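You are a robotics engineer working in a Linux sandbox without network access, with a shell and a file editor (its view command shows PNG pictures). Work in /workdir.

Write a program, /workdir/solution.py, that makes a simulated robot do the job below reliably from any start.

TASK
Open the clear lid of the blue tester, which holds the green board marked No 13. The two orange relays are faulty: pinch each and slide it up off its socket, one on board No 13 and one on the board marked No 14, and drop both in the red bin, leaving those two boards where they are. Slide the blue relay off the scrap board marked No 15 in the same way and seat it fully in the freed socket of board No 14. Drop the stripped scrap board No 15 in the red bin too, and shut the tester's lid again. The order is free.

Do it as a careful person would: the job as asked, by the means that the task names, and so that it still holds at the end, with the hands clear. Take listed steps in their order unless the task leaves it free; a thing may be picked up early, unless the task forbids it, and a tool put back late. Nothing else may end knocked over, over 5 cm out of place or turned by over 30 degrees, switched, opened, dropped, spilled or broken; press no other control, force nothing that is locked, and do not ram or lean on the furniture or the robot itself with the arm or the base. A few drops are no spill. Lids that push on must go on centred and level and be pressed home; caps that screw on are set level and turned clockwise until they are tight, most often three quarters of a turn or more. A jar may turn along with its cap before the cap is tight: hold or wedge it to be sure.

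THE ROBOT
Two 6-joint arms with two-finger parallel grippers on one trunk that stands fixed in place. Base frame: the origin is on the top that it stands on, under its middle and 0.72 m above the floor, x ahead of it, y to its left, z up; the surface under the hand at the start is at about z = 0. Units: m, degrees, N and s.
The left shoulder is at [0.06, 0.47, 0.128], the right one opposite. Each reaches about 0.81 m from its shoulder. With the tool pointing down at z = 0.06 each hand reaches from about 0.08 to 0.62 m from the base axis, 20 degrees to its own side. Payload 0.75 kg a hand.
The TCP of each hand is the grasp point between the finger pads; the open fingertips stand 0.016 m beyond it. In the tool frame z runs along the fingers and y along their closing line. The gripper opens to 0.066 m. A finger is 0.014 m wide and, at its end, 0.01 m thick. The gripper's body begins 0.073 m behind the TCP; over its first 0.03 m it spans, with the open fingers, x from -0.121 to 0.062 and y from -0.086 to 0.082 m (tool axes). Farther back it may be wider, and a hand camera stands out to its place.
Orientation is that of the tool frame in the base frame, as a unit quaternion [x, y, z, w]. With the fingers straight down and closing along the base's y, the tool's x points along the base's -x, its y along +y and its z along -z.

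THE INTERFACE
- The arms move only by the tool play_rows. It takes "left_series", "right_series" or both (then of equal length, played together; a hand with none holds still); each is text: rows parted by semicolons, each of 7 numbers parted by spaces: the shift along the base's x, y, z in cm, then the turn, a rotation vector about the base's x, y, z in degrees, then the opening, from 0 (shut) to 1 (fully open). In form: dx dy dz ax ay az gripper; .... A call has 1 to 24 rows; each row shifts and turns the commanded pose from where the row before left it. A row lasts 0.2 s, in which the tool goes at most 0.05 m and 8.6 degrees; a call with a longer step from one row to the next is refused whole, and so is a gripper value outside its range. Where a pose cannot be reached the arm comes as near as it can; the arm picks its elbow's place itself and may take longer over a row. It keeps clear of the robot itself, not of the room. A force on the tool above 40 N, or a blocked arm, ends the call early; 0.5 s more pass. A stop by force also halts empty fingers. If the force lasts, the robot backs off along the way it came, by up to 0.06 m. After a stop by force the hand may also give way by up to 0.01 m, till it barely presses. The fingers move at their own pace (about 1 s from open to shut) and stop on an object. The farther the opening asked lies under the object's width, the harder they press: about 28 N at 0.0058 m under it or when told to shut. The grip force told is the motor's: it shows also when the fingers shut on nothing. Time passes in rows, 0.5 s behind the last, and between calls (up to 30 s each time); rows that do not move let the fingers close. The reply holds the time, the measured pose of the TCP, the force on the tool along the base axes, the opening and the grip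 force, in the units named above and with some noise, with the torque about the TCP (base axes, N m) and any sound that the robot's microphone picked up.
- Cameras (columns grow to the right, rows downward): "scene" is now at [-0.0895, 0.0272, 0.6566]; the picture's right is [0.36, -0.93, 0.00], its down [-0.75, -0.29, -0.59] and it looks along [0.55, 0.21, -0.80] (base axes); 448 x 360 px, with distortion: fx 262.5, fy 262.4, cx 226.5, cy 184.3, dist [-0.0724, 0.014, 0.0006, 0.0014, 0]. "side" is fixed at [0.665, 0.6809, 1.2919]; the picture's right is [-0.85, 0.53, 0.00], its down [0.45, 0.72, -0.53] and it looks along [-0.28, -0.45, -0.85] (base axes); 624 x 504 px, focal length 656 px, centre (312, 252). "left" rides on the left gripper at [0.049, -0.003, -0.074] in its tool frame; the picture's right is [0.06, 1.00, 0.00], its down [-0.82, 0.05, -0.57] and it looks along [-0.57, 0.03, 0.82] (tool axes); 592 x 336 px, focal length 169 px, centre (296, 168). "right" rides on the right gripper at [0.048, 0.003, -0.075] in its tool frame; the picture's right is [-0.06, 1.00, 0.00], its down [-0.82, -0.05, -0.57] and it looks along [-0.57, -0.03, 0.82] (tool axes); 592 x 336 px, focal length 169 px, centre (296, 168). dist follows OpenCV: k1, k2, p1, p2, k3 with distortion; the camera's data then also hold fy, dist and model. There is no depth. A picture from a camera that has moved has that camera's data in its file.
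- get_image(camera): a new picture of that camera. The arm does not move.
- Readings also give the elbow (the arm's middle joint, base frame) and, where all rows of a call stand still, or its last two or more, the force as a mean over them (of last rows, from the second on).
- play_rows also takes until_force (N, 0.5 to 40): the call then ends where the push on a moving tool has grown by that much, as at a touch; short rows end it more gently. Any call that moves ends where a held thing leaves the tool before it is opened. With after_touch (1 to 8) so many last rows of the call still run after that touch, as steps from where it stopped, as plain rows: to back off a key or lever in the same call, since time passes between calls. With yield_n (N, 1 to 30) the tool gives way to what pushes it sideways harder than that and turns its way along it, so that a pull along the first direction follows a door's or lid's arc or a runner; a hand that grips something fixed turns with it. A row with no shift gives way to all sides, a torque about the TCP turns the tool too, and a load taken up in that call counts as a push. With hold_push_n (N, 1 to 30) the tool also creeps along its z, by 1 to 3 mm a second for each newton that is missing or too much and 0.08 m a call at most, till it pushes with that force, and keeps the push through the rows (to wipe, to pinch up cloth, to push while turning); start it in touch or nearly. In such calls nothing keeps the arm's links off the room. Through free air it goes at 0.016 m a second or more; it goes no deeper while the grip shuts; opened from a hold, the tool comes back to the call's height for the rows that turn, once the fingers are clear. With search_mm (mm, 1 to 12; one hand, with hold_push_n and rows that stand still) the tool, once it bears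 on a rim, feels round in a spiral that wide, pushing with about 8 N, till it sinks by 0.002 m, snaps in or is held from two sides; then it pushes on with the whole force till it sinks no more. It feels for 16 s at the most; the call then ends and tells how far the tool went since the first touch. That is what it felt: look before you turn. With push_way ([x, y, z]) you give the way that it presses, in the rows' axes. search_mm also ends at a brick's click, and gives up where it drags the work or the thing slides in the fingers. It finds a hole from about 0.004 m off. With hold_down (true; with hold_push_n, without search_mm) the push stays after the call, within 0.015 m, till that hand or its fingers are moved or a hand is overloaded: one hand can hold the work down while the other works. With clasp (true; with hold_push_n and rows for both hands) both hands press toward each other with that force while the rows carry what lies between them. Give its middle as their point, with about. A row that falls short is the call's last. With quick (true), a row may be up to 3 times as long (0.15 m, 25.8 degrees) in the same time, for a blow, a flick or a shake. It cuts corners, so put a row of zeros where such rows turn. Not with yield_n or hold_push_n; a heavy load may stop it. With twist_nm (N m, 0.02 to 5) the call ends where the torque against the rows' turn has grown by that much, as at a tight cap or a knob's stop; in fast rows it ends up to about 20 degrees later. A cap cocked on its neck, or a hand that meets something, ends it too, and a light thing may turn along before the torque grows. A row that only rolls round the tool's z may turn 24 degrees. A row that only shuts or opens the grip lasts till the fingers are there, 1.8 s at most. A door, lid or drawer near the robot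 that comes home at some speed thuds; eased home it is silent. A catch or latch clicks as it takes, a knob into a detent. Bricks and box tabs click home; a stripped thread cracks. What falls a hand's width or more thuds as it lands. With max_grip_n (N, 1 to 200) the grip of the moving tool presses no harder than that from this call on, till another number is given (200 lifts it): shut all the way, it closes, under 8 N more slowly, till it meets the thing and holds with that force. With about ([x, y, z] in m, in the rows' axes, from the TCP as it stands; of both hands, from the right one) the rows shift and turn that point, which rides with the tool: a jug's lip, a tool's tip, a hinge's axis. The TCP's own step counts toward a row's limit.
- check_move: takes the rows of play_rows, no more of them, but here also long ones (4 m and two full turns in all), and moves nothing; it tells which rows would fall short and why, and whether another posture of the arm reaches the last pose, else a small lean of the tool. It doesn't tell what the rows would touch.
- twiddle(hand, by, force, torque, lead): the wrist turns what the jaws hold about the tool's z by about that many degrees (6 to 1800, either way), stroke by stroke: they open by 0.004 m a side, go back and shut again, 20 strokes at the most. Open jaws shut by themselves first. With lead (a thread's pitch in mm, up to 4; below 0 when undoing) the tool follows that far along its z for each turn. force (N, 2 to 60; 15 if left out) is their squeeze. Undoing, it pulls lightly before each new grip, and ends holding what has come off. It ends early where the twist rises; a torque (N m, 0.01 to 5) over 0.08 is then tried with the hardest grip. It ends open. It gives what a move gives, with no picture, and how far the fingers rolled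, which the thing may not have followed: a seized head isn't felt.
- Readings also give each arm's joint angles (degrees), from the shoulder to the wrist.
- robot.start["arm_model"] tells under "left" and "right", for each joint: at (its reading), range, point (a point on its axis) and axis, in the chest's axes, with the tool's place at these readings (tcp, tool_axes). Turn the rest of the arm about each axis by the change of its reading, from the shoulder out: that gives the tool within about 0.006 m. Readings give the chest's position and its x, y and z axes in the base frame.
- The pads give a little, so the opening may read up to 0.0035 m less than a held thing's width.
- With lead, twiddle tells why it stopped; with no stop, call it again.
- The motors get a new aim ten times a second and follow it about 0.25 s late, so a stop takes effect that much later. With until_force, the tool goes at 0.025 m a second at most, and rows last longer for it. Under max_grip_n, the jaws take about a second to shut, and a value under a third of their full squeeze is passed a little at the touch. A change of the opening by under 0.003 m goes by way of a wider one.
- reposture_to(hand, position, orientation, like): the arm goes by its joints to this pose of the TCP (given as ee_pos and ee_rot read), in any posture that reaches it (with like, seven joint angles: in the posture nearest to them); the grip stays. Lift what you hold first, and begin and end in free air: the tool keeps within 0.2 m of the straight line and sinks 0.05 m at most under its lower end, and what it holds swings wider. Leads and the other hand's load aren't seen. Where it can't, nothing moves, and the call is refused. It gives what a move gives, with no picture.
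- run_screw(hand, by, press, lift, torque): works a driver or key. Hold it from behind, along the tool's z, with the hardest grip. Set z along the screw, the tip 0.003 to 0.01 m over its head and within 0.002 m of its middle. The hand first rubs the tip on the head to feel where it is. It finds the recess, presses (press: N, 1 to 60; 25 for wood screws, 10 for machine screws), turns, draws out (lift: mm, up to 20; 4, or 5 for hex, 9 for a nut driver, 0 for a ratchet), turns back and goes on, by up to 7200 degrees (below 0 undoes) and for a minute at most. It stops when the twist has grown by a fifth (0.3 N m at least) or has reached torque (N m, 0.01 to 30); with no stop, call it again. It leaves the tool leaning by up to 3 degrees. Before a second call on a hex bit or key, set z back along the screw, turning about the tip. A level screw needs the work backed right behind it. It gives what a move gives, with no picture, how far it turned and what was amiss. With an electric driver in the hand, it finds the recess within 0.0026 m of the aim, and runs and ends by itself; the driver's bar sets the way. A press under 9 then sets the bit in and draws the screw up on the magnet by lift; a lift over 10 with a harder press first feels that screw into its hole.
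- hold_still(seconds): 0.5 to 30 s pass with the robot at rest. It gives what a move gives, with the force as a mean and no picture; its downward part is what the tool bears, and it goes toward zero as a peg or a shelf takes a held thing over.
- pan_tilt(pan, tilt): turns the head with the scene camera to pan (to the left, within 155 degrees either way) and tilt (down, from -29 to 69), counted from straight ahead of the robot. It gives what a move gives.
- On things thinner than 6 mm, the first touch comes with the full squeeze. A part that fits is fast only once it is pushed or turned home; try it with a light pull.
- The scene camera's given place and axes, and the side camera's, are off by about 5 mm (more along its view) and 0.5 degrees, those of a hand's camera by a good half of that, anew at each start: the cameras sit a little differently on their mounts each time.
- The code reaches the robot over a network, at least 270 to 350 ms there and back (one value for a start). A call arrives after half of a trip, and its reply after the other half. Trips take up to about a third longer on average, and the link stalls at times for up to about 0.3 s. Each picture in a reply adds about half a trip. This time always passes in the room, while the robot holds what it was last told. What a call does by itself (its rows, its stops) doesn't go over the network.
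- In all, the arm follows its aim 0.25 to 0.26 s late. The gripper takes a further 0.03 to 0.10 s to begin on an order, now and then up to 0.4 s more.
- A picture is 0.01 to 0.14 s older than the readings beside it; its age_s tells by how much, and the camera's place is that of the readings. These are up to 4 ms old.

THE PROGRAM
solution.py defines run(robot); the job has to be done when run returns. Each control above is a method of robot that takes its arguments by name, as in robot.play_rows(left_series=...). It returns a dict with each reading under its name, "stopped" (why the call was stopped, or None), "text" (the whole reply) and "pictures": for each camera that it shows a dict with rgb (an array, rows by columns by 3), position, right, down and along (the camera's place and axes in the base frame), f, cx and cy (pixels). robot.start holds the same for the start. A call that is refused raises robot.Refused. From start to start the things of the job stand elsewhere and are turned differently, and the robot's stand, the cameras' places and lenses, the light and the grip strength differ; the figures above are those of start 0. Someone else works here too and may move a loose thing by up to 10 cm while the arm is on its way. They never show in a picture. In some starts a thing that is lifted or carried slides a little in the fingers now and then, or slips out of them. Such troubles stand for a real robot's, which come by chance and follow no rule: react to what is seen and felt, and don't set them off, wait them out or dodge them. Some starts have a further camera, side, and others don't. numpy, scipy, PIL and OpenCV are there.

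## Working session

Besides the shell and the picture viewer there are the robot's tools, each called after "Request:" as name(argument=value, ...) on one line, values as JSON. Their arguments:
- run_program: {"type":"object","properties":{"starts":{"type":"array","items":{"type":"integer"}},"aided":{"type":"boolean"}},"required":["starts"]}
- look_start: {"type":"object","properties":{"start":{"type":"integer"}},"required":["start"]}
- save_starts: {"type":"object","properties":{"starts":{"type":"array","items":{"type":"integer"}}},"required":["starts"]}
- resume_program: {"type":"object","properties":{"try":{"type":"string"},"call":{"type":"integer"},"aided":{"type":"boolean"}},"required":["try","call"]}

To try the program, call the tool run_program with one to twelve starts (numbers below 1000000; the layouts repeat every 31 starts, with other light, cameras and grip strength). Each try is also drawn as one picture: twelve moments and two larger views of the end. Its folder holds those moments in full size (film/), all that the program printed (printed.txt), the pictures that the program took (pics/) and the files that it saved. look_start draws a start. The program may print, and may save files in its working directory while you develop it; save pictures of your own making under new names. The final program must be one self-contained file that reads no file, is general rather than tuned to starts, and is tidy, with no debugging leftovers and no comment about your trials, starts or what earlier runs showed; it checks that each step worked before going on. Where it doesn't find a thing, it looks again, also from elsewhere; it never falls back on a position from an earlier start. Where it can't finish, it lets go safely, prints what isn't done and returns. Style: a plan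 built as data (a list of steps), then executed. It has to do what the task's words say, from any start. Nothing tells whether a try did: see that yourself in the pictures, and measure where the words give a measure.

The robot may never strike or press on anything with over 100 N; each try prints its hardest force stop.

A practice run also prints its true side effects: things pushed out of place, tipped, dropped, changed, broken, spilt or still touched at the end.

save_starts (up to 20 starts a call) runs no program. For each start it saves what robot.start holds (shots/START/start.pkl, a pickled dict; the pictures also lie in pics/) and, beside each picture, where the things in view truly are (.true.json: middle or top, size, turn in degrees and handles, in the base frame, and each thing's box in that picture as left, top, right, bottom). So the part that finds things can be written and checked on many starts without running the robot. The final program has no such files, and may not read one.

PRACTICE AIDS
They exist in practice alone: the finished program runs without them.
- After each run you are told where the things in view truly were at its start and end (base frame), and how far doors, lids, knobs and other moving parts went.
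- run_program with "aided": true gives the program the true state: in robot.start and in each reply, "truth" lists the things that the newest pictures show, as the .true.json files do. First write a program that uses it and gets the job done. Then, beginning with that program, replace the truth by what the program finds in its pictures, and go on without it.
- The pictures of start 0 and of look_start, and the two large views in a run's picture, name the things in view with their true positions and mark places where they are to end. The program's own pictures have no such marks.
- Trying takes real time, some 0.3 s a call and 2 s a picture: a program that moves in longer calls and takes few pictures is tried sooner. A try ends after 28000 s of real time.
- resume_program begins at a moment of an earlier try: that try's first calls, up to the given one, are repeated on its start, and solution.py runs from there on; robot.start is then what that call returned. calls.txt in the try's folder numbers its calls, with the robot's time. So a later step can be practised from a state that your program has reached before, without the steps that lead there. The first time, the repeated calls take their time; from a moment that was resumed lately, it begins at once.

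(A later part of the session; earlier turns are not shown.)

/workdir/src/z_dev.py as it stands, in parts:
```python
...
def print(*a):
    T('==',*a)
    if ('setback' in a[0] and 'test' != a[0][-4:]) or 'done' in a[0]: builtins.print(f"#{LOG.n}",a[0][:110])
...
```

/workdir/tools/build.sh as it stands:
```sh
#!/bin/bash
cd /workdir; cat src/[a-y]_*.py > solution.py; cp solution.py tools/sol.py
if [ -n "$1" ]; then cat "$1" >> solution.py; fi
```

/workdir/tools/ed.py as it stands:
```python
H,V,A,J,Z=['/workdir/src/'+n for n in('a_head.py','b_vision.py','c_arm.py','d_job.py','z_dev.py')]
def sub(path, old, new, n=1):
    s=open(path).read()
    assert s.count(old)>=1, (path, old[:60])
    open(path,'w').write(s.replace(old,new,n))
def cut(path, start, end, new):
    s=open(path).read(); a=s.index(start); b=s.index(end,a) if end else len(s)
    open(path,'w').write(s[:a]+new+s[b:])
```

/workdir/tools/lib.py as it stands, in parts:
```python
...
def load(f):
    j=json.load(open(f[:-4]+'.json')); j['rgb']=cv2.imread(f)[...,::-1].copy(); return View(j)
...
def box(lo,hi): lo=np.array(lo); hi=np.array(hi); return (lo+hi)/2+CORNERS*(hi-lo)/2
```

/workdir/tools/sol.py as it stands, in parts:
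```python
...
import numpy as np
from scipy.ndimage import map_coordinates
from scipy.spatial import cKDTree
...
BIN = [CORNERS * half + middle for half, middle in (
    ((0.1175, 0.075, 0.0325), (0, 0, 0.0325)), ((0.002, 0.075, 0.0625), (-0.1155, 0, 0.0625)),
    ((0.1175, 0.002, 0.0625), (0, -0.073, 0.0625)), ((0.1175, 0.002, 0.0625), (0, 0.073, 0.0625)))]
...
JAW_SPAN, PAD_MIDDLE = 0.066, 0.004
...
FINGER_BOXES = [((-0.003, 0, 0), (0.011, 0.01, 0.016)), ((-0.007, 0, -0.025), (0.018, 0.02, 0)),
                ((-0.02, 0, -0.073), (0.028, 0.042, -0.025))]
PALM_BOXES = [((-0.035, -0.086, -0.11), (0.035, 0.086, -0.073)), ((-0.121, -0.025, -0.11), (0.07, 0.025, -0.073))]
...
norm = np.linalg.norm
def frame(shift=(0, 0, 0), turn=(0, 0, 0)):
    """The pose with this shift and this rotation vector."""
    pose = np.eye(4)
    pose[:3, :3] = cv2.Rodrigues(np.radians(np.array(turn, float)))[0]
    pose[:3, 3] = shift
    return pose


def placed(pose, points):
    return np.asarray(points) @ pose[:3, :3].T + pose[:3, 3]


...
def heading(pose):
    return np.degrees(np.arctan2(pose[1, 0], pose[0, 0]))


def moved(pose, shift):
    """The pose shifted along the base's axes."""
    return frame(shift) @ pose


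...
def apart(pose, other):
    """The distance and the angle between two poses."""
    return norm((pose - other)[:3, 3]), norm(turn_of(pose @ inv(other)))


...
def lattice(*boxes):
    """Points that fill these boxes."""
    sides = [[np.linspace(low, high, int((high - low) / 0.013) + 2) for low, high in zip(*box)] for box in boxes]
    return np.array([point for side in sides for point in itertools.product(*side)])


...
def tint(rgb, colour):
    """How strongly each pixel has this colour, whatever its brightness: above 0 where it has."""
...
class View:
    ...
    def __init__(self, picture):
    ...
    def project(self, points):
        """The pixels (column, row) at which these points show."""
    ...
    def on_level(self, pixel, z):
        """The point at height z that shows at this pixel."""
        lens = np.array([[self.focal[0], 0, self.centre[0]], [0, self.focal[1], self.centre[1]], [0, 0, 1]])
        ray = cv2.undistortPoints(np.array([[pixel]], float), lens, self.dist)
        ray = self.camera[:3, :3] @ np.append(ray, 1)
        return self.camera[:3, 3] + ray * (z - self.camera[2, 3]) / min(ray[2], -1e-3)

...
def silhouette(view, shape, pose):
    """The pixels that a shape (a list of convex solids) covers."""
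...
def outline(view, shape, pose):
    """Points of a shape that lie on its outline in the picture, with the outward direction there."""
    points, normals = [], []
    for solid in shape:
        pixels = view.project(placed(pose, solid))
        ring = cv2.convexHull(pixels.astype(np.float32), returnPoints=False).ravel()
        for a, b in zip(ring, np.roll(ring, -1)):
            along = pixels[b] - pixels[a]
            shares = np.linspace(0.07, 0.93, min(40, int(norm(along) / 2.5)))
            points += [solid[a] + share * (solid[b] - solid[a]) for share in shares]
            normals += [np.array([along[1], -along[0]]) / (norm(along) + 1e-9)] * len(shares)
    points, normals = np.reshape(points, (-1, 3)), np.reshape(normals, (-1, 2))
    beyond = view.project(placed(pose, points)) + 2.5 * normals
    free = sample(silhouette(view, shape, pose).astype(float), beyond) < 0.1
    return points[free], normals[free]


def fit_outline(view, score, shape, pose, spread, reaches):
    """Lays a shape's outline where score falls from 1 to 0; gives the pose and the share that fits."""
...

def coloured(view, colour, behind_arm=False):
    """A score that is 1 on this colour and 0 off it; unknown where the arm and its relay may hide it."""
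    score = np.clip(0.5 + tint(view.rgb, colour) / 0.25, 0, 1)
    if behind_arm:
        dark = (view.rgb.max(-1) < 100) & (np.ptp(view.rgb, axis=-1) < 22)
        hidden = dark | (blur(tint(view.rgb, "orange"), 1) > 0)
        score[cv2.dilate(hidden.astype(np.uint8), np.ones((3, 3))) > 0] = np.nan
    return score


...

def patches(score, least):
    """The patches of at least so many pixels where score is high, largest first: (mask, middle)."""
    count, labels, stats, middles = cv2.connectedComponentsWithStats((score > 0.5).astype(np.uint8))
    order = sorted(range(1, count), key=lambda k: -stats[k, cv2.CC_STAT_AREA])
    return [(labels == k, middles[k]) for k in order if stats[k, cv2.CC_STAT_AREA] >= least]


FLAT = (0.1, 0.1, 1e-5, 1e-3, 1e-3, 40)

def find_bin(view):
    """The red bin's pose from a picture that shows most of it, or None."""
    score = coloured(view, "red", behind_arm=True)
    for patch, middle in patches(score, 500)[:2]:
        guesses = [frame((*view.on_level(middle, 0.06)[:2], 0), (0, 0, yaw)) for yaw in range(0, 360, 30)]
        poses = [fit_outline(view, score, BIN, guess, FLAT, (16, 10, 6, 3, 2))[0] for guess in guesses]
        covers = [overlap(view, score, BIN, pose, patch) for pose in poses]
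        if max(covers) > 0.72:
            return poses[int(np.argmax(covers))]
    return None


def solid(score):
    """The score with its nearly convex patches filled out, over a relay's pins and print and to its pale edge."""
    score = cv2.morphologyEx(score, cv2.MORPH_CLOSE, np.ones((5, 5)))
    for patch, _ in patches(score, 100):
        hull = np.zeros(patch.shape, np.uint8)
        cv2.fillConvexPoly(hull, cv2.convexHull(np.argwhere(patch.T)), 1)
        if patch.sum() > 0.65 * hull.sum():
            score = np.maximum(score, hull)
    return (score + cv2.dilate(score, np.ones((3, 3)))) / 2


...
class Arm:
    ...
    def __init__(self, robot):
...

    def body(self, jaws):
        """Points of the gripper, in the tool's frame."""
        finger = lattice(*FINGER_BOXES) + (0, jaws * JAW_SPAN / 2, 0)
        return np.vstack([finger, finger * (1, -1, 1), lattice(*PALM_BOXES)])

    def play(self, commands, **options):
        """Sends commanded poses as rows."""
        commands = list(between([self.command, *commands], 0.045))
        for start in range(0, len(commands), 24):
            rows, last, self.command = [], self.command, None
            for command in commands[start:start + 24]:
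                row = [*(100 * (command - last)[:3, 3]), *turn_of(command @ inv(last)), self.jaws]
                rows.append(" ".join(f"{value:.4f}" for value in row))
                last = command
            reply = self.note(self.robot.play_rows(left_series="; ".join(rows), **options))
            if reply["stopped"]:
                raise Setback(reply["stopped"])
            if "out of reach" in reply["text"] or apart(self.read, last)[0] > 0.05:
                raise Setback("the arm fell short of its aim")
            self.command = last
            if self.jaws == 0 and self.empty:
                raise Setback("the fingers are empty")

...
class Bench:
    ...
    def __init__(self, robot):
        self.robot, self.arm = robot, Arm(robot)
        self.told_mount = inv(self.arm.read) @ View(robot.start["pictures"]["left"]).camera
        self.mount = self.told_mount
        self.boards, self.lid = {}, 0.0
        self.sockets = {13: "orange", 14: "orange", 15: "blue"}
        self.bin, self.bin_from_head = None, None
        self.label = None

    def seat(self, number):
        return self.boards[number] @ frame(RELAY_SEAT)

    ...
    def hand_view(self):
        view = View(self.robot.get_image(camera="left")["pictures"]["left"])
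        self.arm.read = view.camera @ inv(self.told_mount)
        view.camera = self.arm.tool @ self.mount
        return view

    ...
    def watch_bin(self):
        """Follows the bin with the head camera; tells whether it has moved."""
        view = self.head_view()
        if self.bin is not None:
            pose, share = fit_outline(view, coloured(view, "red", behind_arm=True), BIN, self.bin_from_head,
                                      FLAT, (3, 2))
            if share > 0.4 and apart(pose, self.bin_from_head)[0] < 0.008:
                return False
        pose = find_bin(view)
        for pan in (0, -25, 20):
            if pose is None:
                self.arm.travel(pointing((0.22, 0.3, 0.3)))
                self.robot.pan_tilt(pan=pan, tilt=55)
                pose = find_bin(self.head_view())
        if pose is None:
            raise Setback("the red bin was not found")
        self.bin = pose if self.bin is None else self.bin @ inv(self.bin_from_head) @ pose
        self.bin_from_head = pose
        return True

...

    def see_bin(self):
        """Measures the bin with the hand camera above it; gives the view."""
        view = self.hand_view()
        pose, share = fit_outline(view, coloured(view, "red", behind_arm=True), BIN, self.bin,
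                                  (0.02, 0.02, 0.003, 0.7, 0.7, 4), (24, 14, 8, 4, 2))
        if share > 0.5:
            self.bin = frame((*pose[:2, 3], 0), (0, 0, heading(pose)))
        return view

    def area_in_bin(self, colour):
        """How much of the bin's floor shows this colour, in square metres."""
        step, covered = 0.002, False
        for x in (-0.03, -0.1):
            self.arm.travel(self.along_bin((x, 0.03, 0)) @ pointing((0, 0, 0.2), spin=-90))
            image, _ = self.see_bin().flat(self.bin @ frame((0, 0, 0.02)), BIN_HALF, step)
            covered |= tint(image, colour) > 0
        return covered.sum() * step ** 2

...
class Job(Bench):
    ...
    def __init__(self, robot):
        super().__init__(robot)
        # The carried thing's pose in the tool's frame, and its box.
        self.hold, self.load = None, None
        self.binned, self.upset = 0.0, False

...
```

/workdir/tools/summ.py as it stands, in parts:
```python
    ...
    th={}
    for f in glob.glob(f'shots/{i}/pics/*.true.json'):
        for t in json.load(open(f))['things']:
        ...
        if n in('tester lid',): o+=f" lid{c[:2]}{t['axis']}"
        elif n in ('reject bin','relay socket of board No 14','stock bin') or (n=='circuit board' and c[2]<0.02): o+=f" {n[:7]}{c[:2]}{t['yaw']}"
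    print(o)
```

```bash
cd /workdir; cat tools/tr.sh; grep -n "watch_bin\|see_bin\|==" runs/018_start43/trace.txt | head -60; ls runs/018_start43/pics | head -80 | tr '\n' ' '
```

```text
#!/bin/bash
# tr.sh run from to [all]
f=/workdir/runs/$1/trace.txt
pat="TEXT\|truth\| to \["; [ "$4" = m ] && pat="truth"; [ "$4" = t ] && pat="TEXT\| to \["; [ "$4" = a ] && pat="zzzz"
awk -v a=${2:-0} -v b=${3:-9999} '{n=substr($1,2)+0; if(n>=a&&n<=b)print}' $f | grep -v "$pat" | cut -c1-${W:-170}
1:#0 t0 == find the boards and the bin
12:#14 t33     watch_bin True 0.38 [435.7  -1.5  -0. ][-0.   0.  -3.4]
13:#14 t33 == open the tester's lid
27:#30 t81 == drop the relay of board No 13 in the bin
40:#46 t112     watch_bin False 1.15 [435.7  -1.5  -0. ][-0.   0.  -3.4]
42:#49 t124     watch_bin False 0.75 [435.7  -1.5  -0. ][-0.   0.  -3.4]
43:#50 t124     see_bin 0.24 [435.7  -1.5  -0. ][-0.   0.  -3.4]
46:#54 t136     see_bin 0.65 [459.9 -29.4   0. ][ 0.   0.  -7.5]
48:#56 t139     see_bin 0.73 [454.5 -29.2   0. ][ 0.   0.  -8.2]
50:#56 t139 == shut the tester's lid
66:#75 t189 == drop the relay of board No 14 in the bin
76:#89 t215     watch_bin False 0.95 [454.5 -29.2   0. ][ 0.   0.  -8.2]
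78:#92 t225     watch_bin True 0.00 [431.9 -24.9   0. ][ -0.   -0.  175.2]
80:#94 t228     watch_bin True 0.00 [423.  -23.7   0. ][ -0.   -0.  175.2]
82:#96 t232     watch_bin True 0.00 [417.4 -23.6   0. ][ -0.   -0.  175.2]
83:#96 t232 ==   setback: the red bin does not stay put
85:#99 t236     watch_bin True 0.00 [418.7 -24.9   0. ][ -0.   -0.  175.2]
87:#101 t239     watch_bin True 0.00 [420.6 -23.8   0. ][ -0.   -0.  175.2]
89:#103 t243     watch_bin True 0.00 [420.  -23.7   0. ][ -0.   -0.  175.2]
91:#105 t246     watch_bin True 0.00 [421.3 -23.5   0. ][ -0.   -0.  175.2]
92:#105 t246 ==   setback: the red bin does not stay put
94:#108 t250     watch_bin True 0.00 [420.5 -24.1   0. ][ -0.   -0.  175.2]
96:#110 t253     watch_bin True 0.00 [416.  -23.5   0. ][ -0.   -0.  175.2]
98:#112 t257     watch_bin True 0.00 [416.9 -23.4   0. ][ -0.   -0.  175.2]
100:#114 t260     watch_bin True 0.00 [417.3 -23.1   0. ][ -0.   -0.  175.2]
101:#114 t260 ==   setback: the red bin does not stay put
103:#117 t264     watch_bin True 0.00 [416.4 -24.2   0. ][ -0.   -0.  175.2]
105:#119 t268     watch_bin True 0.00 [419.3 -23.1   0. ][ -0.   -0.  175.2]
107:#121 t271     watch_bin True 0.00 [419.8 -23.4   0. ][ -0.   -0.  175.2]
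109:#123 t275     watch_bin True 0.00 [420.2 -23.4   0. ][ -0.   -0.  175.2]
110:#123 t275 ==   setback: the red bin does not stay put
112:#126 t278     watch_bin True 0.00 [419.2 -24.1   0. ][ -0.   -0.  175.2]
114:#128 t282     watch_bin True 0.00 [419.2 -23.    0. ][ -0.   -0.  175.2]
116:#130 t285     watch_bin True 0.00 [417.9 -23.6   0. ][ -0.   -0.  175.2]
118:#132 t289     watch_bin True 0.00 [418.4 -23.5   0. ][ -0.   -0.  175.2]
119:#132 t289 ==   setback: the red bin does not stay put
121:#135 t293     watch_bin True 0.00 [417.  -23.9   0. ][ -0.   -0.  175.2]
123:#137 t296     watch_bin True 0.00 [418.6 -23.2   0. ][ -0.   -0.  175.2]
125:#139 t300     watch_bin True 0.00 [418.  -23.4   0. ][ -0.   -0.  175.2]
127:#141 t303     watch_bin True 0.00 [419.  -23.6   0. ][ -0.   -0.  175.2]
128:#141 t303 ==   setback: the red bin does not stay put
130:#144 t307     watch_bin True 0.00 [418.8 -24.5   0. ][ -0.   -0.  175.2]
132:#146 t310     watch_bin True 0.00 [420.6 -23.5   0. ][ -0.   -0.  175.2]
134:#148 t314     watch_bin True 0.00 [419.9 -23.5   0. ][ -0.   -0.  175.2]
136:#150 t317     watch_bin True 0.00 [419.5 -23.5   0. ][ -0.   -0.  175.2]
137:#150 t317 ==   setback: the red bin does not stay put
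139:#153 t321     watch_bin True 0.00 [419.2 -24.5   0. ][ -0.   -0.  175.2]
141:#155 t325     watch_bin True 0.00 [420.5 -23.8   0. ][ -0.   -0.  175.2]
143:#157 t328     watch_bin True 0.00 [419.6 -23.5   0. ][ -0.   -0.  175.2]
145:#159 t332     watch_bin True 0.00 [419.3 -23.8   0. ][ -0.   -0.  175.2]
146:#159 t332 ==   setback: the red bin does not stay put
151:#166 t352 == seat the blue relay on board No 14
207:#206 t432 == drop board No 15 in the bin
222:#224 t485     watch_bin True 1.00 [455.7 -28.4   0. ][ -0.   -0.  -10.9]
225:#230 t505     watch_bin True 1.10 [458.3 -24.7  -0. ][  0.    0.  -12.6]
227:#233 t517     watch_bin True 0.00 [402.4   1.8   0. ][   0.     0.  -154.8]
230:#238 t531     watch_bin True 1.25 [456.6 -26.    0. ][  0.    0.  -12.3]
231:#238 t531 ==   setback: the red bin does not stay put
233:#241 t535     watch_bin False 1.15 [456.6 -26.    0. ][  0.    0.  -12.3]
235:#244 t547     watch_bin True 0.00 [402.4   2.7   0. ][   0.     0.  -154.8]
000_left.json 000_left.png 000_right.json 000_right.png 000_scene.json 000_scene.png 000_side.json 000_side.png 004_scene.json 004_scene.png 006_left.json 006_left.png 009_scene.json 009_scene.png 011_left.json 011_left.png 015_left.json 015_left.png 016_left.json 016_left.png 017_scene.json 017_scene.png 023_left.json 023_left.png 037_left.json 037_left.png 044_left.json 044_left.png 047_left.json 047_left.png 058_left.json 058_left.png 059_scene.json 059_scene.png 063_scene.json 063_scene.png 064_left.json 064_left.png 069_left.json 069_left.png 071_left.json 071_left.png 079_left.json 079_left.png 094_left.json 094_left.png 101_left.json 101_left.png 103_left.json 103_left.png 110_left.json 110_left.png 111_scene.json 111_scene.png 114_scene.json 114_scene.png 116_scene.json 116_scene.png 118_scene.json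 118_scene.png 121_scene.json 121_scene.png 123_scene.json 123_scene.png 125_scene.json 125_scene.png 127_scene.json 127_scene.png 130_scene.json 130_scene.png 132_scene.json 132_scene.png 134_scene.json 134_scene.png 136_scene.json 136_scene.png 139_scene.json 139_scene.png 141_scene.json 141_scene.png 
```

```bash
cd /workdir; cat tools/lib.py tools/m.py; cat > /tmp/b1.py <<'EOF'
import sys,cv2,numpy as np
from lib import *
import sol
from sol import *
run=sys.argv[1]; truth=frame((float(sys.argv[2]),float(sys.argv[3]),0),(0,0,float(sys.argv[4])))
ims=[]
for n in sys.argv[5:]:
    v=load(f'/workdir/runs/{run}/pics/{n}_scene.png')
    sc=coloured(v,'red',behind_arm=True)
    p=find_bin(v)
    im=np.clip(v.rgb,0,255).astype(np.uint8).copy()
    s=np.where(np.isnan(sc)[...,None],(0,0,128),np.nan_to_num(sc)[...,None]*255*np.ones(3)).astype(np.uint8)
    im=cv2.resize(im,None,fx=2,fy=2); s=cv2.resize(s,None,fx=2,fy=2)
    for pose,c in((truth,(0,255,0)),(p,(255,255,0))):
        if pose is None: continue
        pts,_=outline(v,BIN,pose)
        for q in v.project(placed(pose,pts)): cv2.circle(s,tuple(np.int32(2*q+0.5).tolist()),1,c,-1)
    print(n,None if p is None else (p[:2,3].round(3),heading(p)))
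    ims.append(np.hstack([im[100:620,300:],s[100:620,300:]]))
cv2.imwrite('/workdir/view/a.png',np.vstack(ims)[...,::-1])
EOF
tools/py /tmp/b1.py 018_start43 0.441 -0.016 -6 017 114
```

```text
import sys,json,glob,cv2,numpy as np
sys.path.insert(0,'/workdir/tools')
from sol import *
np.set_printoptions(precision=1,suppress=True,linewidth=200)
def load(f):
    j=json.load(open(f[:-4]+'.json')); j['rgb']=cv2.imread(f)[...,::-1].copy(); return View(j)
def draw(view,solids,sc=3,col=(255,0,255),im=None):
    if im is None: im=cv2.resize(view.rgb[...,::-1].astype(np.uint8),None,fx=sc,fy=sc,interpolation=cv2.INTER_CUBIC)
    for s in solids:
        p=(view.project(s)+0.5)*sc-0.5
        for a in range(8):
            for b in (1,2,4):
                if not a&b: cv2.line(im,tuple(np.int32(p[a]*16)),tuple(np.int32(p[a|b]*16)),col,1,cv2.LINE_AA,4)
    return im
def box(lo,hi): lo=np.array(lo); hi=np.array(hi); return (lo+hi)/2+CORNERS*(hi-lo)/2
import sys, cv2, numpy as np, os
# m.py out cols scale files...
out=sys.argv[1]; n=int(sys.argv[2]); sc=float(sys.argv[3]); ims=[]
for f in sys.argv[4:]:
    crop=None
    if '@' in f: f,c=f.split('@'); crop=[int(a) for a in c.split(',')]
    im=cv2.imread(f)
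    if crop: im=im[crop[1]:crop[3],crop[0]:crop[2]]
    im=cv2.resize(im,None,fx=sc,fy=sc,interpolation=cv2.INTER_CUBIC)
    cv2.putText(im,os.path.basename(f)[:-4],(5,15),0,0.5,(0,255,255),1); ims.append(im)
H=max(i.shape[0] for i in ims); W=max(i.shape[1] for i in ims)
ims=[cv2.copyMakeBorder(i,0,H-i.shape[0],0,W-i.shape[1],0) for i in ims]
while len(ims)%n: ims.append(ims[0]*0)
cv2.imwrite(out,np.vstack([np.hstack(ims[k:k+n]) for k in range(0,len(ims),n)]))
017 (array([ 0.4, -0. ]), np.float64(-3.3695821570287268))
114 (array([0.4, 0. ]), np.float64(180.0))
```

View /workdir/view/a.png

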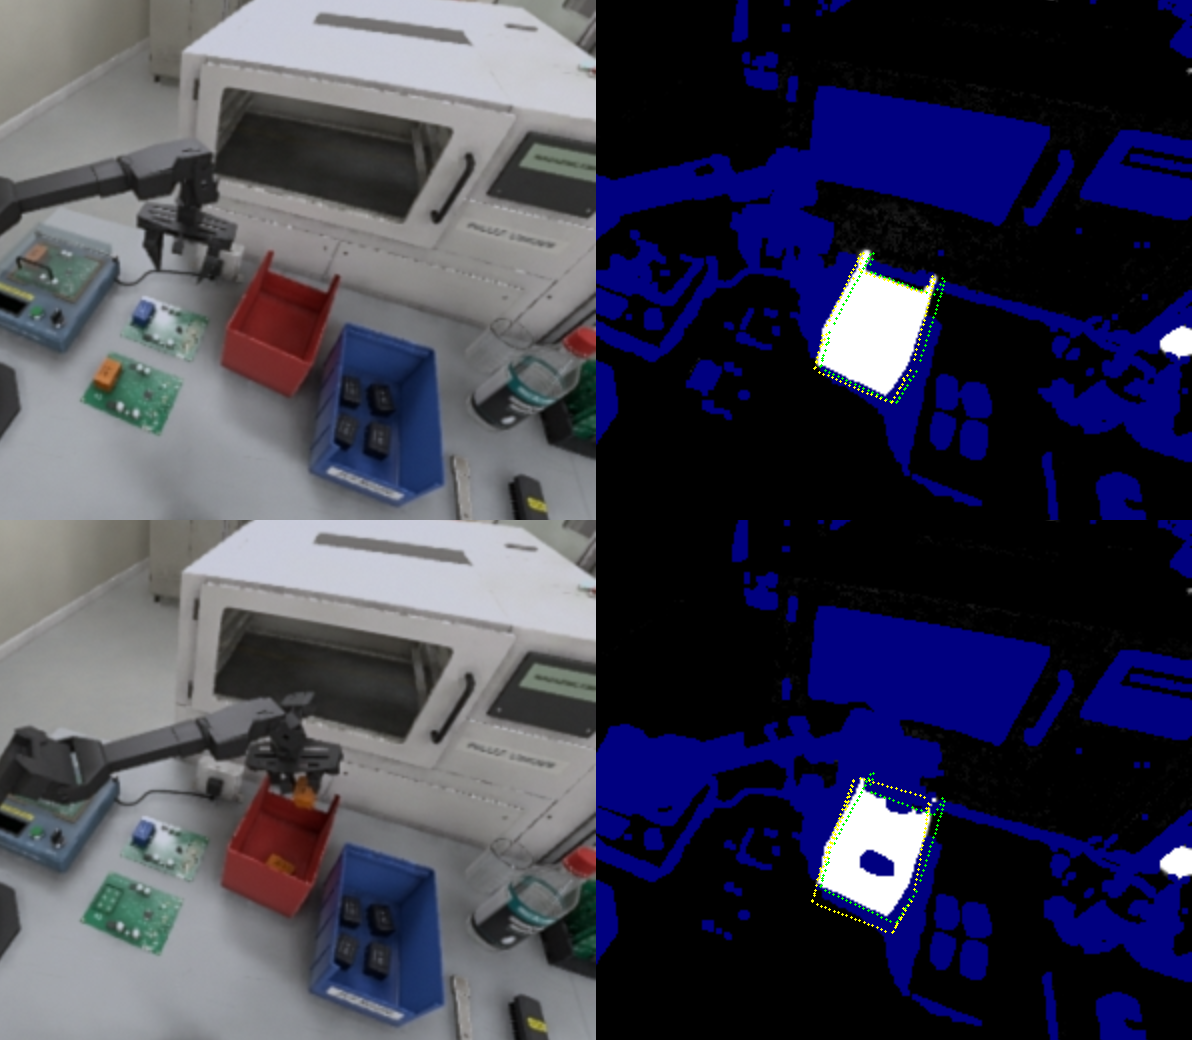

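```bash
cd /workdir; for s in 40 43 47; do ls runs/018_start$s/pics/*left.png | tail -7 | xargs -n1 basename | tr '\n' ' '; echo; done; tools/tr.sh 018_start47 148 172 m | cut -c1-130; tools/tr.sh 018_start43 286 335 | cut -c1-130
```

```text
170_left.png 173_left.png 175_left.png 186_left.png 191_left.png 193_left.png 197_left.png 
365_left.png 368_left.png 370_left.png 372_left.png 374_left.png 376_left.png 382_left.png 
169_left.png 173_left.png 176_left.png 186_left.png 192_left.png 194_left.png 199_left.png 
#148 t340     board 57 [-0.4 -0.7  0.2][-0.1  0.1 -0.1]
#149 t344  to [336.7 157.6  22. ] lean 0 err [ 0.6 -0.1  0.8][ 0.1 -0.1 -0. ] op 37.9
#151 t348  to [337.8 157.   26.9] lean 0 err [-0.1 -0.2 -1.6][ 0.2  0.2 -0. ] op 13.2
#152 t350  to [337.8 157.   31.9] lean 0 err [ 0.6  0.2 -3.8][ 0.2  0.1 -0.1] op 13.2
#153 t353  to [337.8 157.   40.9] lean 0 err [-0.6  0.6 -2.3][ 0.2  0.3 -0. ] op 13.2
#154 t353     watch_bin False 0.77 [357.9 -49.3   0. ][ 0.   0.  -3.3]
#156 t364  to [358.2  -6.4 192.9] lean 12 err [-2.2  1.4  1.6][-0.   0.3 -0.1] op 13.2
#157 t364     watch_bin False 0.96 [357.9 -49.3   0. ][ 0.   0.  -3.3]
#158 t364     board 46 [-3.4 -0.4 -0.4][ 0.5 -0.4 -3.4]
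#159 t367  to [358.9  -5.2 172.9] lean 8 err [ 1.4  0.  -5.9][0.3 0.2 0. ] op 13.2
#160 t369  to [358.9  -5.2 172.9] lean 8 err [ 0.1 -1.1 -2.4][ 0.1  0.1 -0.1] op 13.2
#161 t372  to [358.9  -5.2 112.9] lean 2 err [-0.9 -0.5  0.9][-0.   0.2 -0. ] op 13.2
#163 t379  to [329.6 -17.7 200. ] lean 10 err [0.1 0.2 1.9][-0.   0.1  0.3] op 21.2
#164 t379     see_bin 0.85 [359.2 -54.7   0. ][ 0.   0.  -2.4]
#165 t383  to [260.5 -20.6 200. ] lean 4 err [ 1.1  0.1 -5.8][0.4 0.2 0.1] op 21.2
#166 t383     see_bin 0.86 [360.4 -48.1   0. ][ 0.  0. -2.]
#166 t383     area 0.0202
#166 t383 == see that the blue relay is still seated
#169 t391  to [222.2 199.2  76.6] lean 0 err [-0.8 -0.1 -0.6][-0.1  0.1  0.3] op 21.2
#170 t391     board 72 [ 0.2 -0.  -0.1][-0.   0.1 -0. ]
#170 t391     label [ 0.7 -0.  -0.6][ 0.3 -0.5  0.1]
#170 t391     foot [ 0.8  0.1 -0.6] off 0.8 high -0.3
#170 t391 == take the hand clear
#172 t398  to [220. 300. 300.] lean 0 err [-1.9  0.5  2.5][-0.6 -0.6  0. ] op 21.2
#172 t398 == All done.
#286 t672     watch_bin True 0.00 [401.4   2.6   0. ][   0.     0.  -154.8]
#286 t672 ==   setback: the red bin does not stay put
#292 t683     watch_bin True 1.30 [456.  -18.9   0. ][  0.   -0.  -12.6]
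#298 t702     watch_bin True 1.45 [457.6 -16.7   0. ][ -0.   -0.  -13.8]
#301 t714     watch_bin False 0.60 [457.6 -16.7   0. ][ -0.   -0.  -13.8]
#302 t714     board 52 [0.6 2.  1.3][-0.2 -0.9 -0.4]
#307 t728     see_bin 0.81 [455.7 -16.8   0. ][  0.    0.  -12.3]
#309 t731     see_bin 0.68 [451.  -19.8   0. ][  0.    0.  -10.9]
#309 t731     area 0.0180
#309 t731 == see that the blue relay is still seated
#313 t740     board 73 [ 7.8 -2.3  1.9][-2.9 -5.6  0.1]
#313 t740     label [ 2.1 -0.3 -1.7][ 1.1 -2.2  0.4]
#313 t740     foot [ 2.7  0.3 -1.6] off 2.8 high -0.3
#320 t753     stray [230.4 252.2  21.3][  0.1  10.9 173.4]
#322 t756     label None
#322 t756     label [ 0.5 -1.8 -3.5][ 6.5 -0.8 -0.1]
```

```bash
cd /workdir; tools/tr.sh 018_start43 190 206 | cut -c1-130; echo; tools/tr.sh 018_start43 323 355 | grep -v " board" | cut -c1-130; for s in 40 41 42 44 45 46 47; do echo $s $(grep -c foot runs/018_start$s/trace.txt) $(grep foot runs/018_start$s/trace.txt | tail -2 | cut -c14-); done; tools/py tools/m.py view/a.png 2 1 runs/018_start40/pics/186_left.png runs/018_start47/pics/186_left.png runs/018_start47/pics/192_left.png runs/018_start47/pics/194_left.png runs/018_start43/pics/064_left.png runs/018_start43/pics/069_left.png
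```

```text
#190 t402     board 60 [0.  0.2 0.1][-0.  0. -0.]
#190 t402     label [-0. -0.  0.][-0. -0. -0.]
#190 t402     foot [ 0.1 -0.   8.2] off 0.1 high 8.3
#192 t406     board 60 [ 0.  -0.4  0. ][-0.  0. -0.]
#192 t406     label [-0. -0.  0.][-0.  0.  0.]
#192 t406     foot [ 1.2 -1.4  5.6] off 1.4 high 5.9
#194 t409     board 62 [ 0.2  0.  -0.1][ 0.1 -0.1  0. ]
#194 t409     label [ 0.  0. -0.][0.2 0.  0. ]
#194 t409     foot [ 1.5 -1.3  8.2] off 1.5 high 8.4
#196 t413     board 62 [ 0.2  0.  -0.1][-0.   0.  -0.1]
#196 t413     label [-0. -0.  0.][ 0.  0. -0.]
#196 t413     foot [ 0.9 -0.9  8.3] off 1.0 high 8.4
#198 t416     board 60 [-0.1 -0.3 -0. ][ 0.  0. -0.]
#198 t416     label [ 0. -0. -0.][-0.1 -0.  -0. ]
#198 t416     foot [0.3 0.2 8.5] off 0.4 high 8.6
#200 t420     board 60 [-0.4  0.2  0. ][-0.1  0.1 -0.1]
#200 t420     label [-0.  -0.1  0. ][-0.2  0.1  0. ]
#200 t420     foot [ 0.4 -0.2  2.2] off 0.4 high 2.3
#206 t432     board 66 [ 3.6 -1.5  0.6][ 0.2 -0.7  0.7]
#206 t432     label [ 1.1 -0.5 -0.1][ 1.  -0.3  0. ]
#206 t432     foot [ 1.2 -0.1 -0.1] off 1.2 high 0.3
#206 t432 == drop board No 15 in the bin

#337 t785     label [-0.2 -0.1 -0.4][ 0.4  1.3 -0.2]
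#337 t785     foot [-2.2  4.3 15.8] off 4.4 high 16.5
#339 t789     label [ 0. -0. -0.][-0.1 -0.   0. ]
#339 t789     foot [-0.2  1.5  7.1] off 1.5 high 7.2
#341 t792     label [-0. -0. -0.][-0.  0.  0.]
#341 t792     foot [ 0.5 -1.3  9. ] off 1.4 high 9.1
#343 t795     label [-0.  0.  0.][0.2 0.  0. ]
#343 t795     foot [-0.9  0.5  7.9] off 0.9 high 8.0
#345 t799     label [-0. -0.  0.][-0.1  0.1  0. ]
#345 t799     foot [ 0.4 -0.3  8.6] off 0.4 high 8.7
#347 t802     label [ 0. -0. -0.][-0.1 -0.1 -0. ]
#347 t802     foot [0.2 0.4 3.8] off 0.4 high 4.0
#353 t814     label [ 1.3 -0.3 -0.4][ 1.8 -0.8  0.1]
#353 t814     foot [ 1.5  0.3 -0.4] off 1.5 high 0.4
#353 t814 == take the hand clear
40 13 foot [ 0.9 -0.8 -0.3] off 0.9 high -0.2 foot [ 0.6 -0.7 -0.4] off 0.7 high -0.2
41 18 foot [ 0.8 -0.1 -0.8] off 0.9 high -0.4 foot [ 0.5 0.2 -0.5] off 0.5 high -0.1
42 5 foot [ 0.5 -0.4 0.2] off 0.5 high 0.3 foot [ 0.1 -0.5 0.6] off 0.5 high 0.9
44 8 foot [ 0.8 -0.3 0.1] off 0.8 high 0.3 foot [ 1.4 0.3 -0.7] off 1.5 high 0.1
45 6 foot [-0.7 -0.7 0.4] off 0.7 high 0.5 foot [ 0.1 -0.2 -0.9] off 0.3 high -0.5
46 9 foot [ 0.3 0.4 -0.5] off 0.5 high -0.1 foot [ 0.2 0.8 -0.7] off 0.8 high -0.5
47 12 foot [0.3 0.1 0.2] off 0.3 high 0.4 foot [ 0.8 0.1 -0.6] off 0.8 high -0.3
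```

View /workdir/view/a.png

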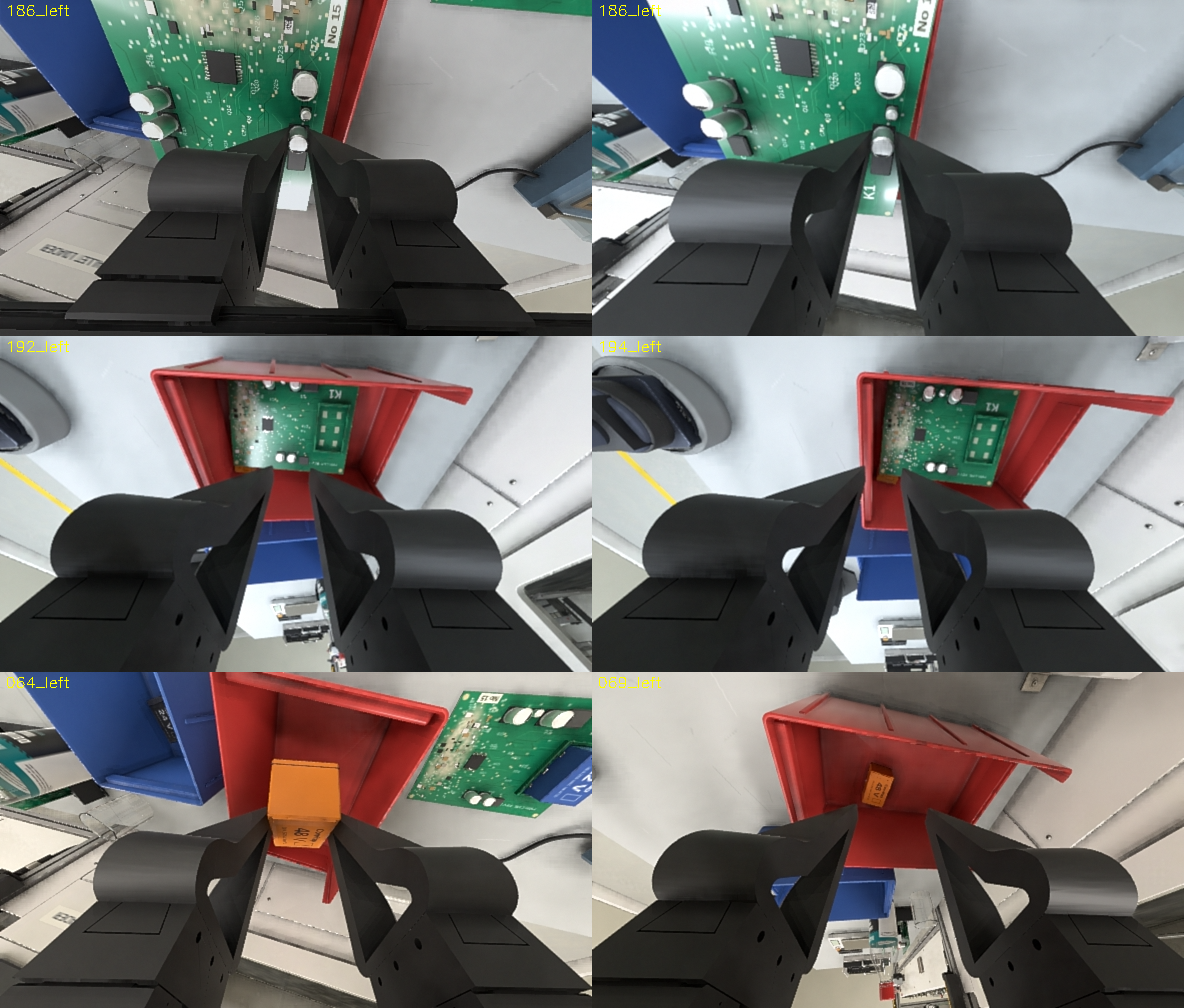

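```bash
cd /workdir; cat > /tmp/e2.py <<'EOF'
from ed import *
cut(V,'def coloured(view','def patches(','''def coloured(view, colour):
    """A score that is 1 on this colour and 0 off it."""
    return np.clip(0.5 + tint(view.rgb, colour) / 0.25, 0, 1)


def overlap(view, score, shape, pose, patch):
    """How well a shape's silhouette and a patch of colour cover each other, from 0 to 1."""
    mask = silhouette(view, shape, pose) > 0
    return (mask & (score > 0.5)).sum() / max(1, (mask | patch).sum())


def grown(mask, pixels):
    return cv2.dilate(mask.astype(np.uint8), np.ones((2 * pixels + 1,) * 2)) > 0


''')
cut(V,'def find_bin(view','def solid(','''def find_bin(view):
    """The red bin's pose from a picture that shows all of it, or None."""
    score = coloured(view, "red")
    score[grown(tint(view.rgb, "orange") > 0, 1) & grown(score > 0.5, 6)] = 1
    for patch, middle in patches(score, 500)[:2]:
        guesses = [frame((*view.on_level(middle, 0.06)[:2], 0), (0, 0, yaw)) for yaw in range(0, 360, 30)]
        poses = [fit_outline(view, score, BIN, guess, FLAT, (16, 10, 6, 3, 2))[0] for guess in guesses]
        covers = [overlap(view, score, BIN, pose, patch) for pose in poses]
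        if max(covers) > 0.72:
            return poses[int(np.argmax(covers))]
    return None


''')
sub(V,'''    score[grown(tint(view.rgb, "orange") > 0, 1) & grown(score > 0.5, 6)] = 1
''','')
EOF
tools/py /tmp/e2.py; tools/build.sh; cat > /tmp/b2.py <<'EOF'
from lib import *
import sol
rows=[]
for s in range(40):
    f=glob.glob(f'/workdir/shots/{s}/pics/*scene.png')
    if not f: continue
    v=load(f[0]); t=json.load(open(f[0][:-4]+'.true.json'))
    t=t if isinstance(t,list) else t.get('things',t)
    b=[x for x in t if x['name']=='reject bin']
    p=find_bin(v)
    if p is None or not b: print(s,'none',len(b)); continue
    sc=coloured(v,'red'); patch=patches(sc,500)[0][0]
    sil=silhouette(v,BIN,p)
    share=fit_outline(v,sc,BIN,p,FLAT,(2,))[1]
    print(s,(p[:2,3]-b[0]['centre'][:2])*1000,'%.0f'%((heading(p)-b[0]['yaw']+90+180)%360-180),'cov %.2f sh %.2f'%(overlap(v,sc,BIN,p,patch),share),sil.sum(),[int((patch&~grown(sil,k)).sum()) for k in(1,2,3)])
EOF
ls shots/3 shots/3/pics; tools/py /tmp/b2.py
```

```text
shots/3:
pics
start.pkl

shots/3/pics:
000_left.json
000_left.png
000_left.true.json
000_right.json
000_right.png
000_right.true.json
000_scene.json
000_scene.png
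000_scene.true.json
000_side.json
000_side.png
000_side.true.json
0 [6.1 7.4] 0 cov 0.95 sh 0.74 5667 [32, 1, 0]
1 [11.4 -1.9] 0 cov 0.93 sh 0.84 3819 [1, 0, 0]
2 [8.6 2.2] 1 cov 0.94 sh 0.78 3235 [34, 6, 0]
3 [  9.3 -10.8] 0 cov 0.93 sh 0.63 4963 [36, 0, 0]
4 [5.7 1.4] 2 cov 0.92 sh 0.61 3018 [11, 0, 0]
5 [ 7.  -1.8] 0 cov 0.91 sh 0.74 7603 [0, 0, 0]
6 [6.5 0.7] -0 cov 0.96 sh 0.79 4622 [18, 4, 0]
7 [-4.3 -8. ] -1 cov 0.95 sh 0.58 6724 [49, 8, 0]
8 [-0.1 -0.6] 0 cov 0.94 sh 0.67 4813 [36, 11, 2]
9 [7.7 2.9] -0 cov 0.96 sh 0.89 5314 [16, 1, 0]
10 [14.8  7.3] 1 cov 0.95 sh 0.83 5866 [22, 5, 0]
11 [ 13.4 -12.6] -0 cov 0.94 sh 0.66 4305 [44, 9, 0]
12 [9.8 8.3] -0 cov 0.93 sh 0.49 2579 [17, 0, 0]
13 [3.1 1.1] 0 cov 0.95 sh 0.88 4255 [17, 6, 0]
14 [-2.3 -8.1] -0 cov 0.92 sh 0.63 3541 [0, 0, 0]
15 [2.9 1.6] -1 cov 0.92 sh 0.66 3637 [6, 0, 0]
16 [ 6.2 -3. ] -1 cov 0.95 sh 0.69 4912 [21, 2, 0]
17 [ 8.4 -3.8] -1 cov 0.94 sh 0.69 3172 [26, 0, 0]
18 [2.5 3.8] 1 cov 0.95 sh 0.77 5989 [46, 7, 0]
19 [ 3.3 -5.4] 0 cov 0.93 sh 0.76 4458 [9, 0, 0]
20 [ 14.9 -12.2] -2 cov 0.90 sh 0.55 3774 [79, 5, 0]
21 [ 8.6 -2. ] 1 cov 0.95 sh 0.75 6253 [43, 16, 4]
22 [2.1 3.8] 2 cov 0.93 sh 0.70 3761 [15, 0, 0]
23 [ 8.1 -4.1] 0 cov 0.95 sh 0.79 3673 [32, 7, 0]
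24 [-2.  -4.9] -1 cov 0.94 sh 0.76 4668 [41, 1, 0]
25 [6.7 7.4] -1 cov 0.95 sh 0.88 5876 [22, 6, 0]
26 [8.2 2.5] 1 cov 0.96 sh 0.89 6222 [22, 0, 0]
27 [ 3.8 -1.6] 2 cov 0.95 sh 0.83 3297 [27, 12, 1]
28 [ 1.9 -5.4] -1 cov 0.95 sh 0.86 5631 [16, 0, 0]
29 [4.1 2.1] 0 cov 0.94 sh 0.64 3357 [25, 0, 0]
30 [12.9 -5.3] -2 cov 0.93 sh 0.35 6065 [72, 9, 0]
31 [6.1 0.2] -1 cov 0.94 sh 0.79 3247 [5, 0, 0]
32 [ -4.7 -12.7] -0 cov 0.93 sh 0.82 5669 [5, 0, 0]
33 [ 1.9 -1.6] 1 cov 0.93 sh 0.79 3368 [36, 4, 0]
34 [0.6 1.8] 0 cov 0.93 sh 0.69 3847 [11, 0, 0]
35 [-0.5  7.1] 2 cov 0.91 sh 0.67 3566 [1, 0, 0]
36 [18.  -2.3] 0 cov 0.91 sh 0.78 5676 [0, 0, 0]
37 [2.4 2.5] 0 cov 0.95 sh 0.66 4688 [21, 4, 0]
38 [14.8  0.1] 0 cov 0.96 sh 0.74 3770 [9, 0, 0]
39 [-2.9 -1.6] -0 cov 0.95 sh 0.65 5152 [37, 13, 2]
```

```bash
cd /workdir; cat > /tmp/e3.py <<'EOF'
from ed import *
sub(H,'from scipy.ndimage import map_coordinates','from scipy.ndimage import binary_fill_holes, map_coordinates')
cut(V,'def find_bin(view','def solid(','''def find_bin(view):
    """The red bin's pose from a picture that shows all of it, or None."""
    score = coloured(view, "red")
    for patch, middle in patches(score, 500)[:2]:
        patch = binary_fill_holes(patch)
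        guesses = [frame((*view.on_level(middle, 0.06)[:2], 0), (0, 0, yaw)) for yaw in range(0, 360, 30)]
        poses = [fit_outline(view, score, BIN, guess, FLAT, (16, 10, 6, 3, 2))[0] for guess in guesses]
        covers = [overlap(view, np.maximum(score, patch), BIN, pose, patch) for pose in poses]
        if max(covers) > 0.84:
            return poses[int(np.argmax(covers))]
    return None


def bin_stays(view, pose):
    """Whether red shows within the bin's outline at this pose and hardly beyond, whatever hides the rest."""
    within = silhouette(view, BIN, pose) > 0
    red = [patch for patch, _ in patches(coloured(view, "red"), 20) if (patch & within).any()]
    return np.sum(red & ~grown(within, 2)) < 0.02 * within.sum() < 0.2 * np.sum(red) if red else False


''')
sub(V,"min(40, int(norm(along) / 2.5))","min(80, int(norm(along) / 2.5))")
cut(A,'    def body(self, jaws):','    def play(','''    def fingers(self, jaws):
        """Solids that make up the fingers, in the tool's frame."""
        return [(lattice(box) + (0, jaws * JAW_SPAN / 2, 0)) * (1, side, 1) for box in FINGER_BOXES for side in (-1, 1)]

    def body(self, jaws):
        """Points of the gripper, in the tool's frame."""
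        return np.vstack([*self.fingers(jaws), lattice(*PALM_BOXES)])

''')
cut(J,'''        if self.bin is not None:
            pose, share''','''        pose = find_bin(view)''','''        if self.bin is not None and bin_stays(view, self.bin_from_head):
            return False
''')
cut(J,'    def see_bin(self):','    def area_in_bin','''    def see_bin(self):
        """Measures the bin with the hand camera above it; gives the view."""
        view = self.hand_view()
        before = self.arm.fingers(self.arm.opening / JAW_SPAN)
        if self.hold is not None:
            before.append(placed(self.hold, lattice(self.load)))
        score = np.where(grown(silhouette(view, before, self.arm.tool), 4), np.nan, coloured(view, "red"))
        pose, share = fit_outline(view, score, BIN, self.bin, (0.02, 0.02, 0.003, 0.7, 0.7, 4), (24, 14, 8, 4, 2))
        if share > 0.5:
            self.bin = frame((*pose[:2, 3], 0), (0, 0, heading(pose)))
        return view

''')
sub(J,'''        self.label = None
''','''        self.label = None
        # The carried thing's pose in the tool's frame, and its box.
        self.hold, self.load = None, None
''')
sub(J,'''        super().__init__(robot)
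        # The carried thing's pose in the tool's frame, and its box.
        self.hold, self.load = None, None
''','''        super().__init__(robot)
''')
EOF
tools/py /tmp/e3.py; tools/build.sh; cat > /tmp/b3.py <<'EOF'
from lib import *
import re,pickle
T={40:(.354,-.062,1),41:(.252,-.057,0),42:(.407,-.046,-16),43:(.441,-.016,-6),44:(.235,-.061,1),45:(.416,-.1,163),46:(.309,-.065,174),47:(.355,-.058,-6)}
for s,(x,y,a) in T.items():
    fs=sorted(glob.glob(f'/workdir/runs/018_start{s}/pics/*scene.png'))
    if s==43: fs=fs[:9]+fs[-16:]
    p=find_bin(load(fs[0])) if s!=43 else find_bin(load(fs[3]))
    out=[]
    for f in fs[3:]:
        v=load(f); q=find_bin(v)
        out.append(('S' if bin_stays(v,p) else 'm')+''.join('S' if bin_stays(v,moved(p,d)) else '.' for d in[(.02,0,0),(-.02,0,0),(0,.015,0),(0,-.015,0)])+('-' if q is None else '%.0f'%(apart(p,q)[0]*1000)))
    print(s,*out)
EOF
tools/py /tmp/b3.py
```

```text
40 S.S..0 S.S..0 S.S..- S.S..1 S.S..1 S.S..1 S.S..1 S.S.S-
41 S....0 S....0 S.S..- S....0 S.S..1 S....0 S....0 S.S..-
42 SSS..0 SSS..1 SSS..- SSS..0 SSS..0 SSS..0 SSS..0 SSS..-
43 S.S..0 S.S..0 S.S..- S.S..1 S.S..1 S.S..1 S.SS.- S.SS.- S.S..3 S.SS.- S.SS.- S.S..3 S.SS.- S.SS.- S.S..3 S.SS.- S.SS.- m..S.12 m..S.- m..S.12 m..S.- m..S.7
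44 S.S..0 S.S..0 S.S.S- S.S..1 S.S.S0 S.S..1 S.S..1 S.S.S-
45 SSS..1 SSS..0 SSS..0 SSS..- SSS..0 SSS..0 SSS..0 SSS..0 SSS..-
46 S.S..0 S.S..0 S.S..- S.S..3 S.S..3 S.S..2 S.S..3 S.S..-
47 S....0 S....0 S.S..- S....0 S.S..2 S....0 S....0 S.S..-
```

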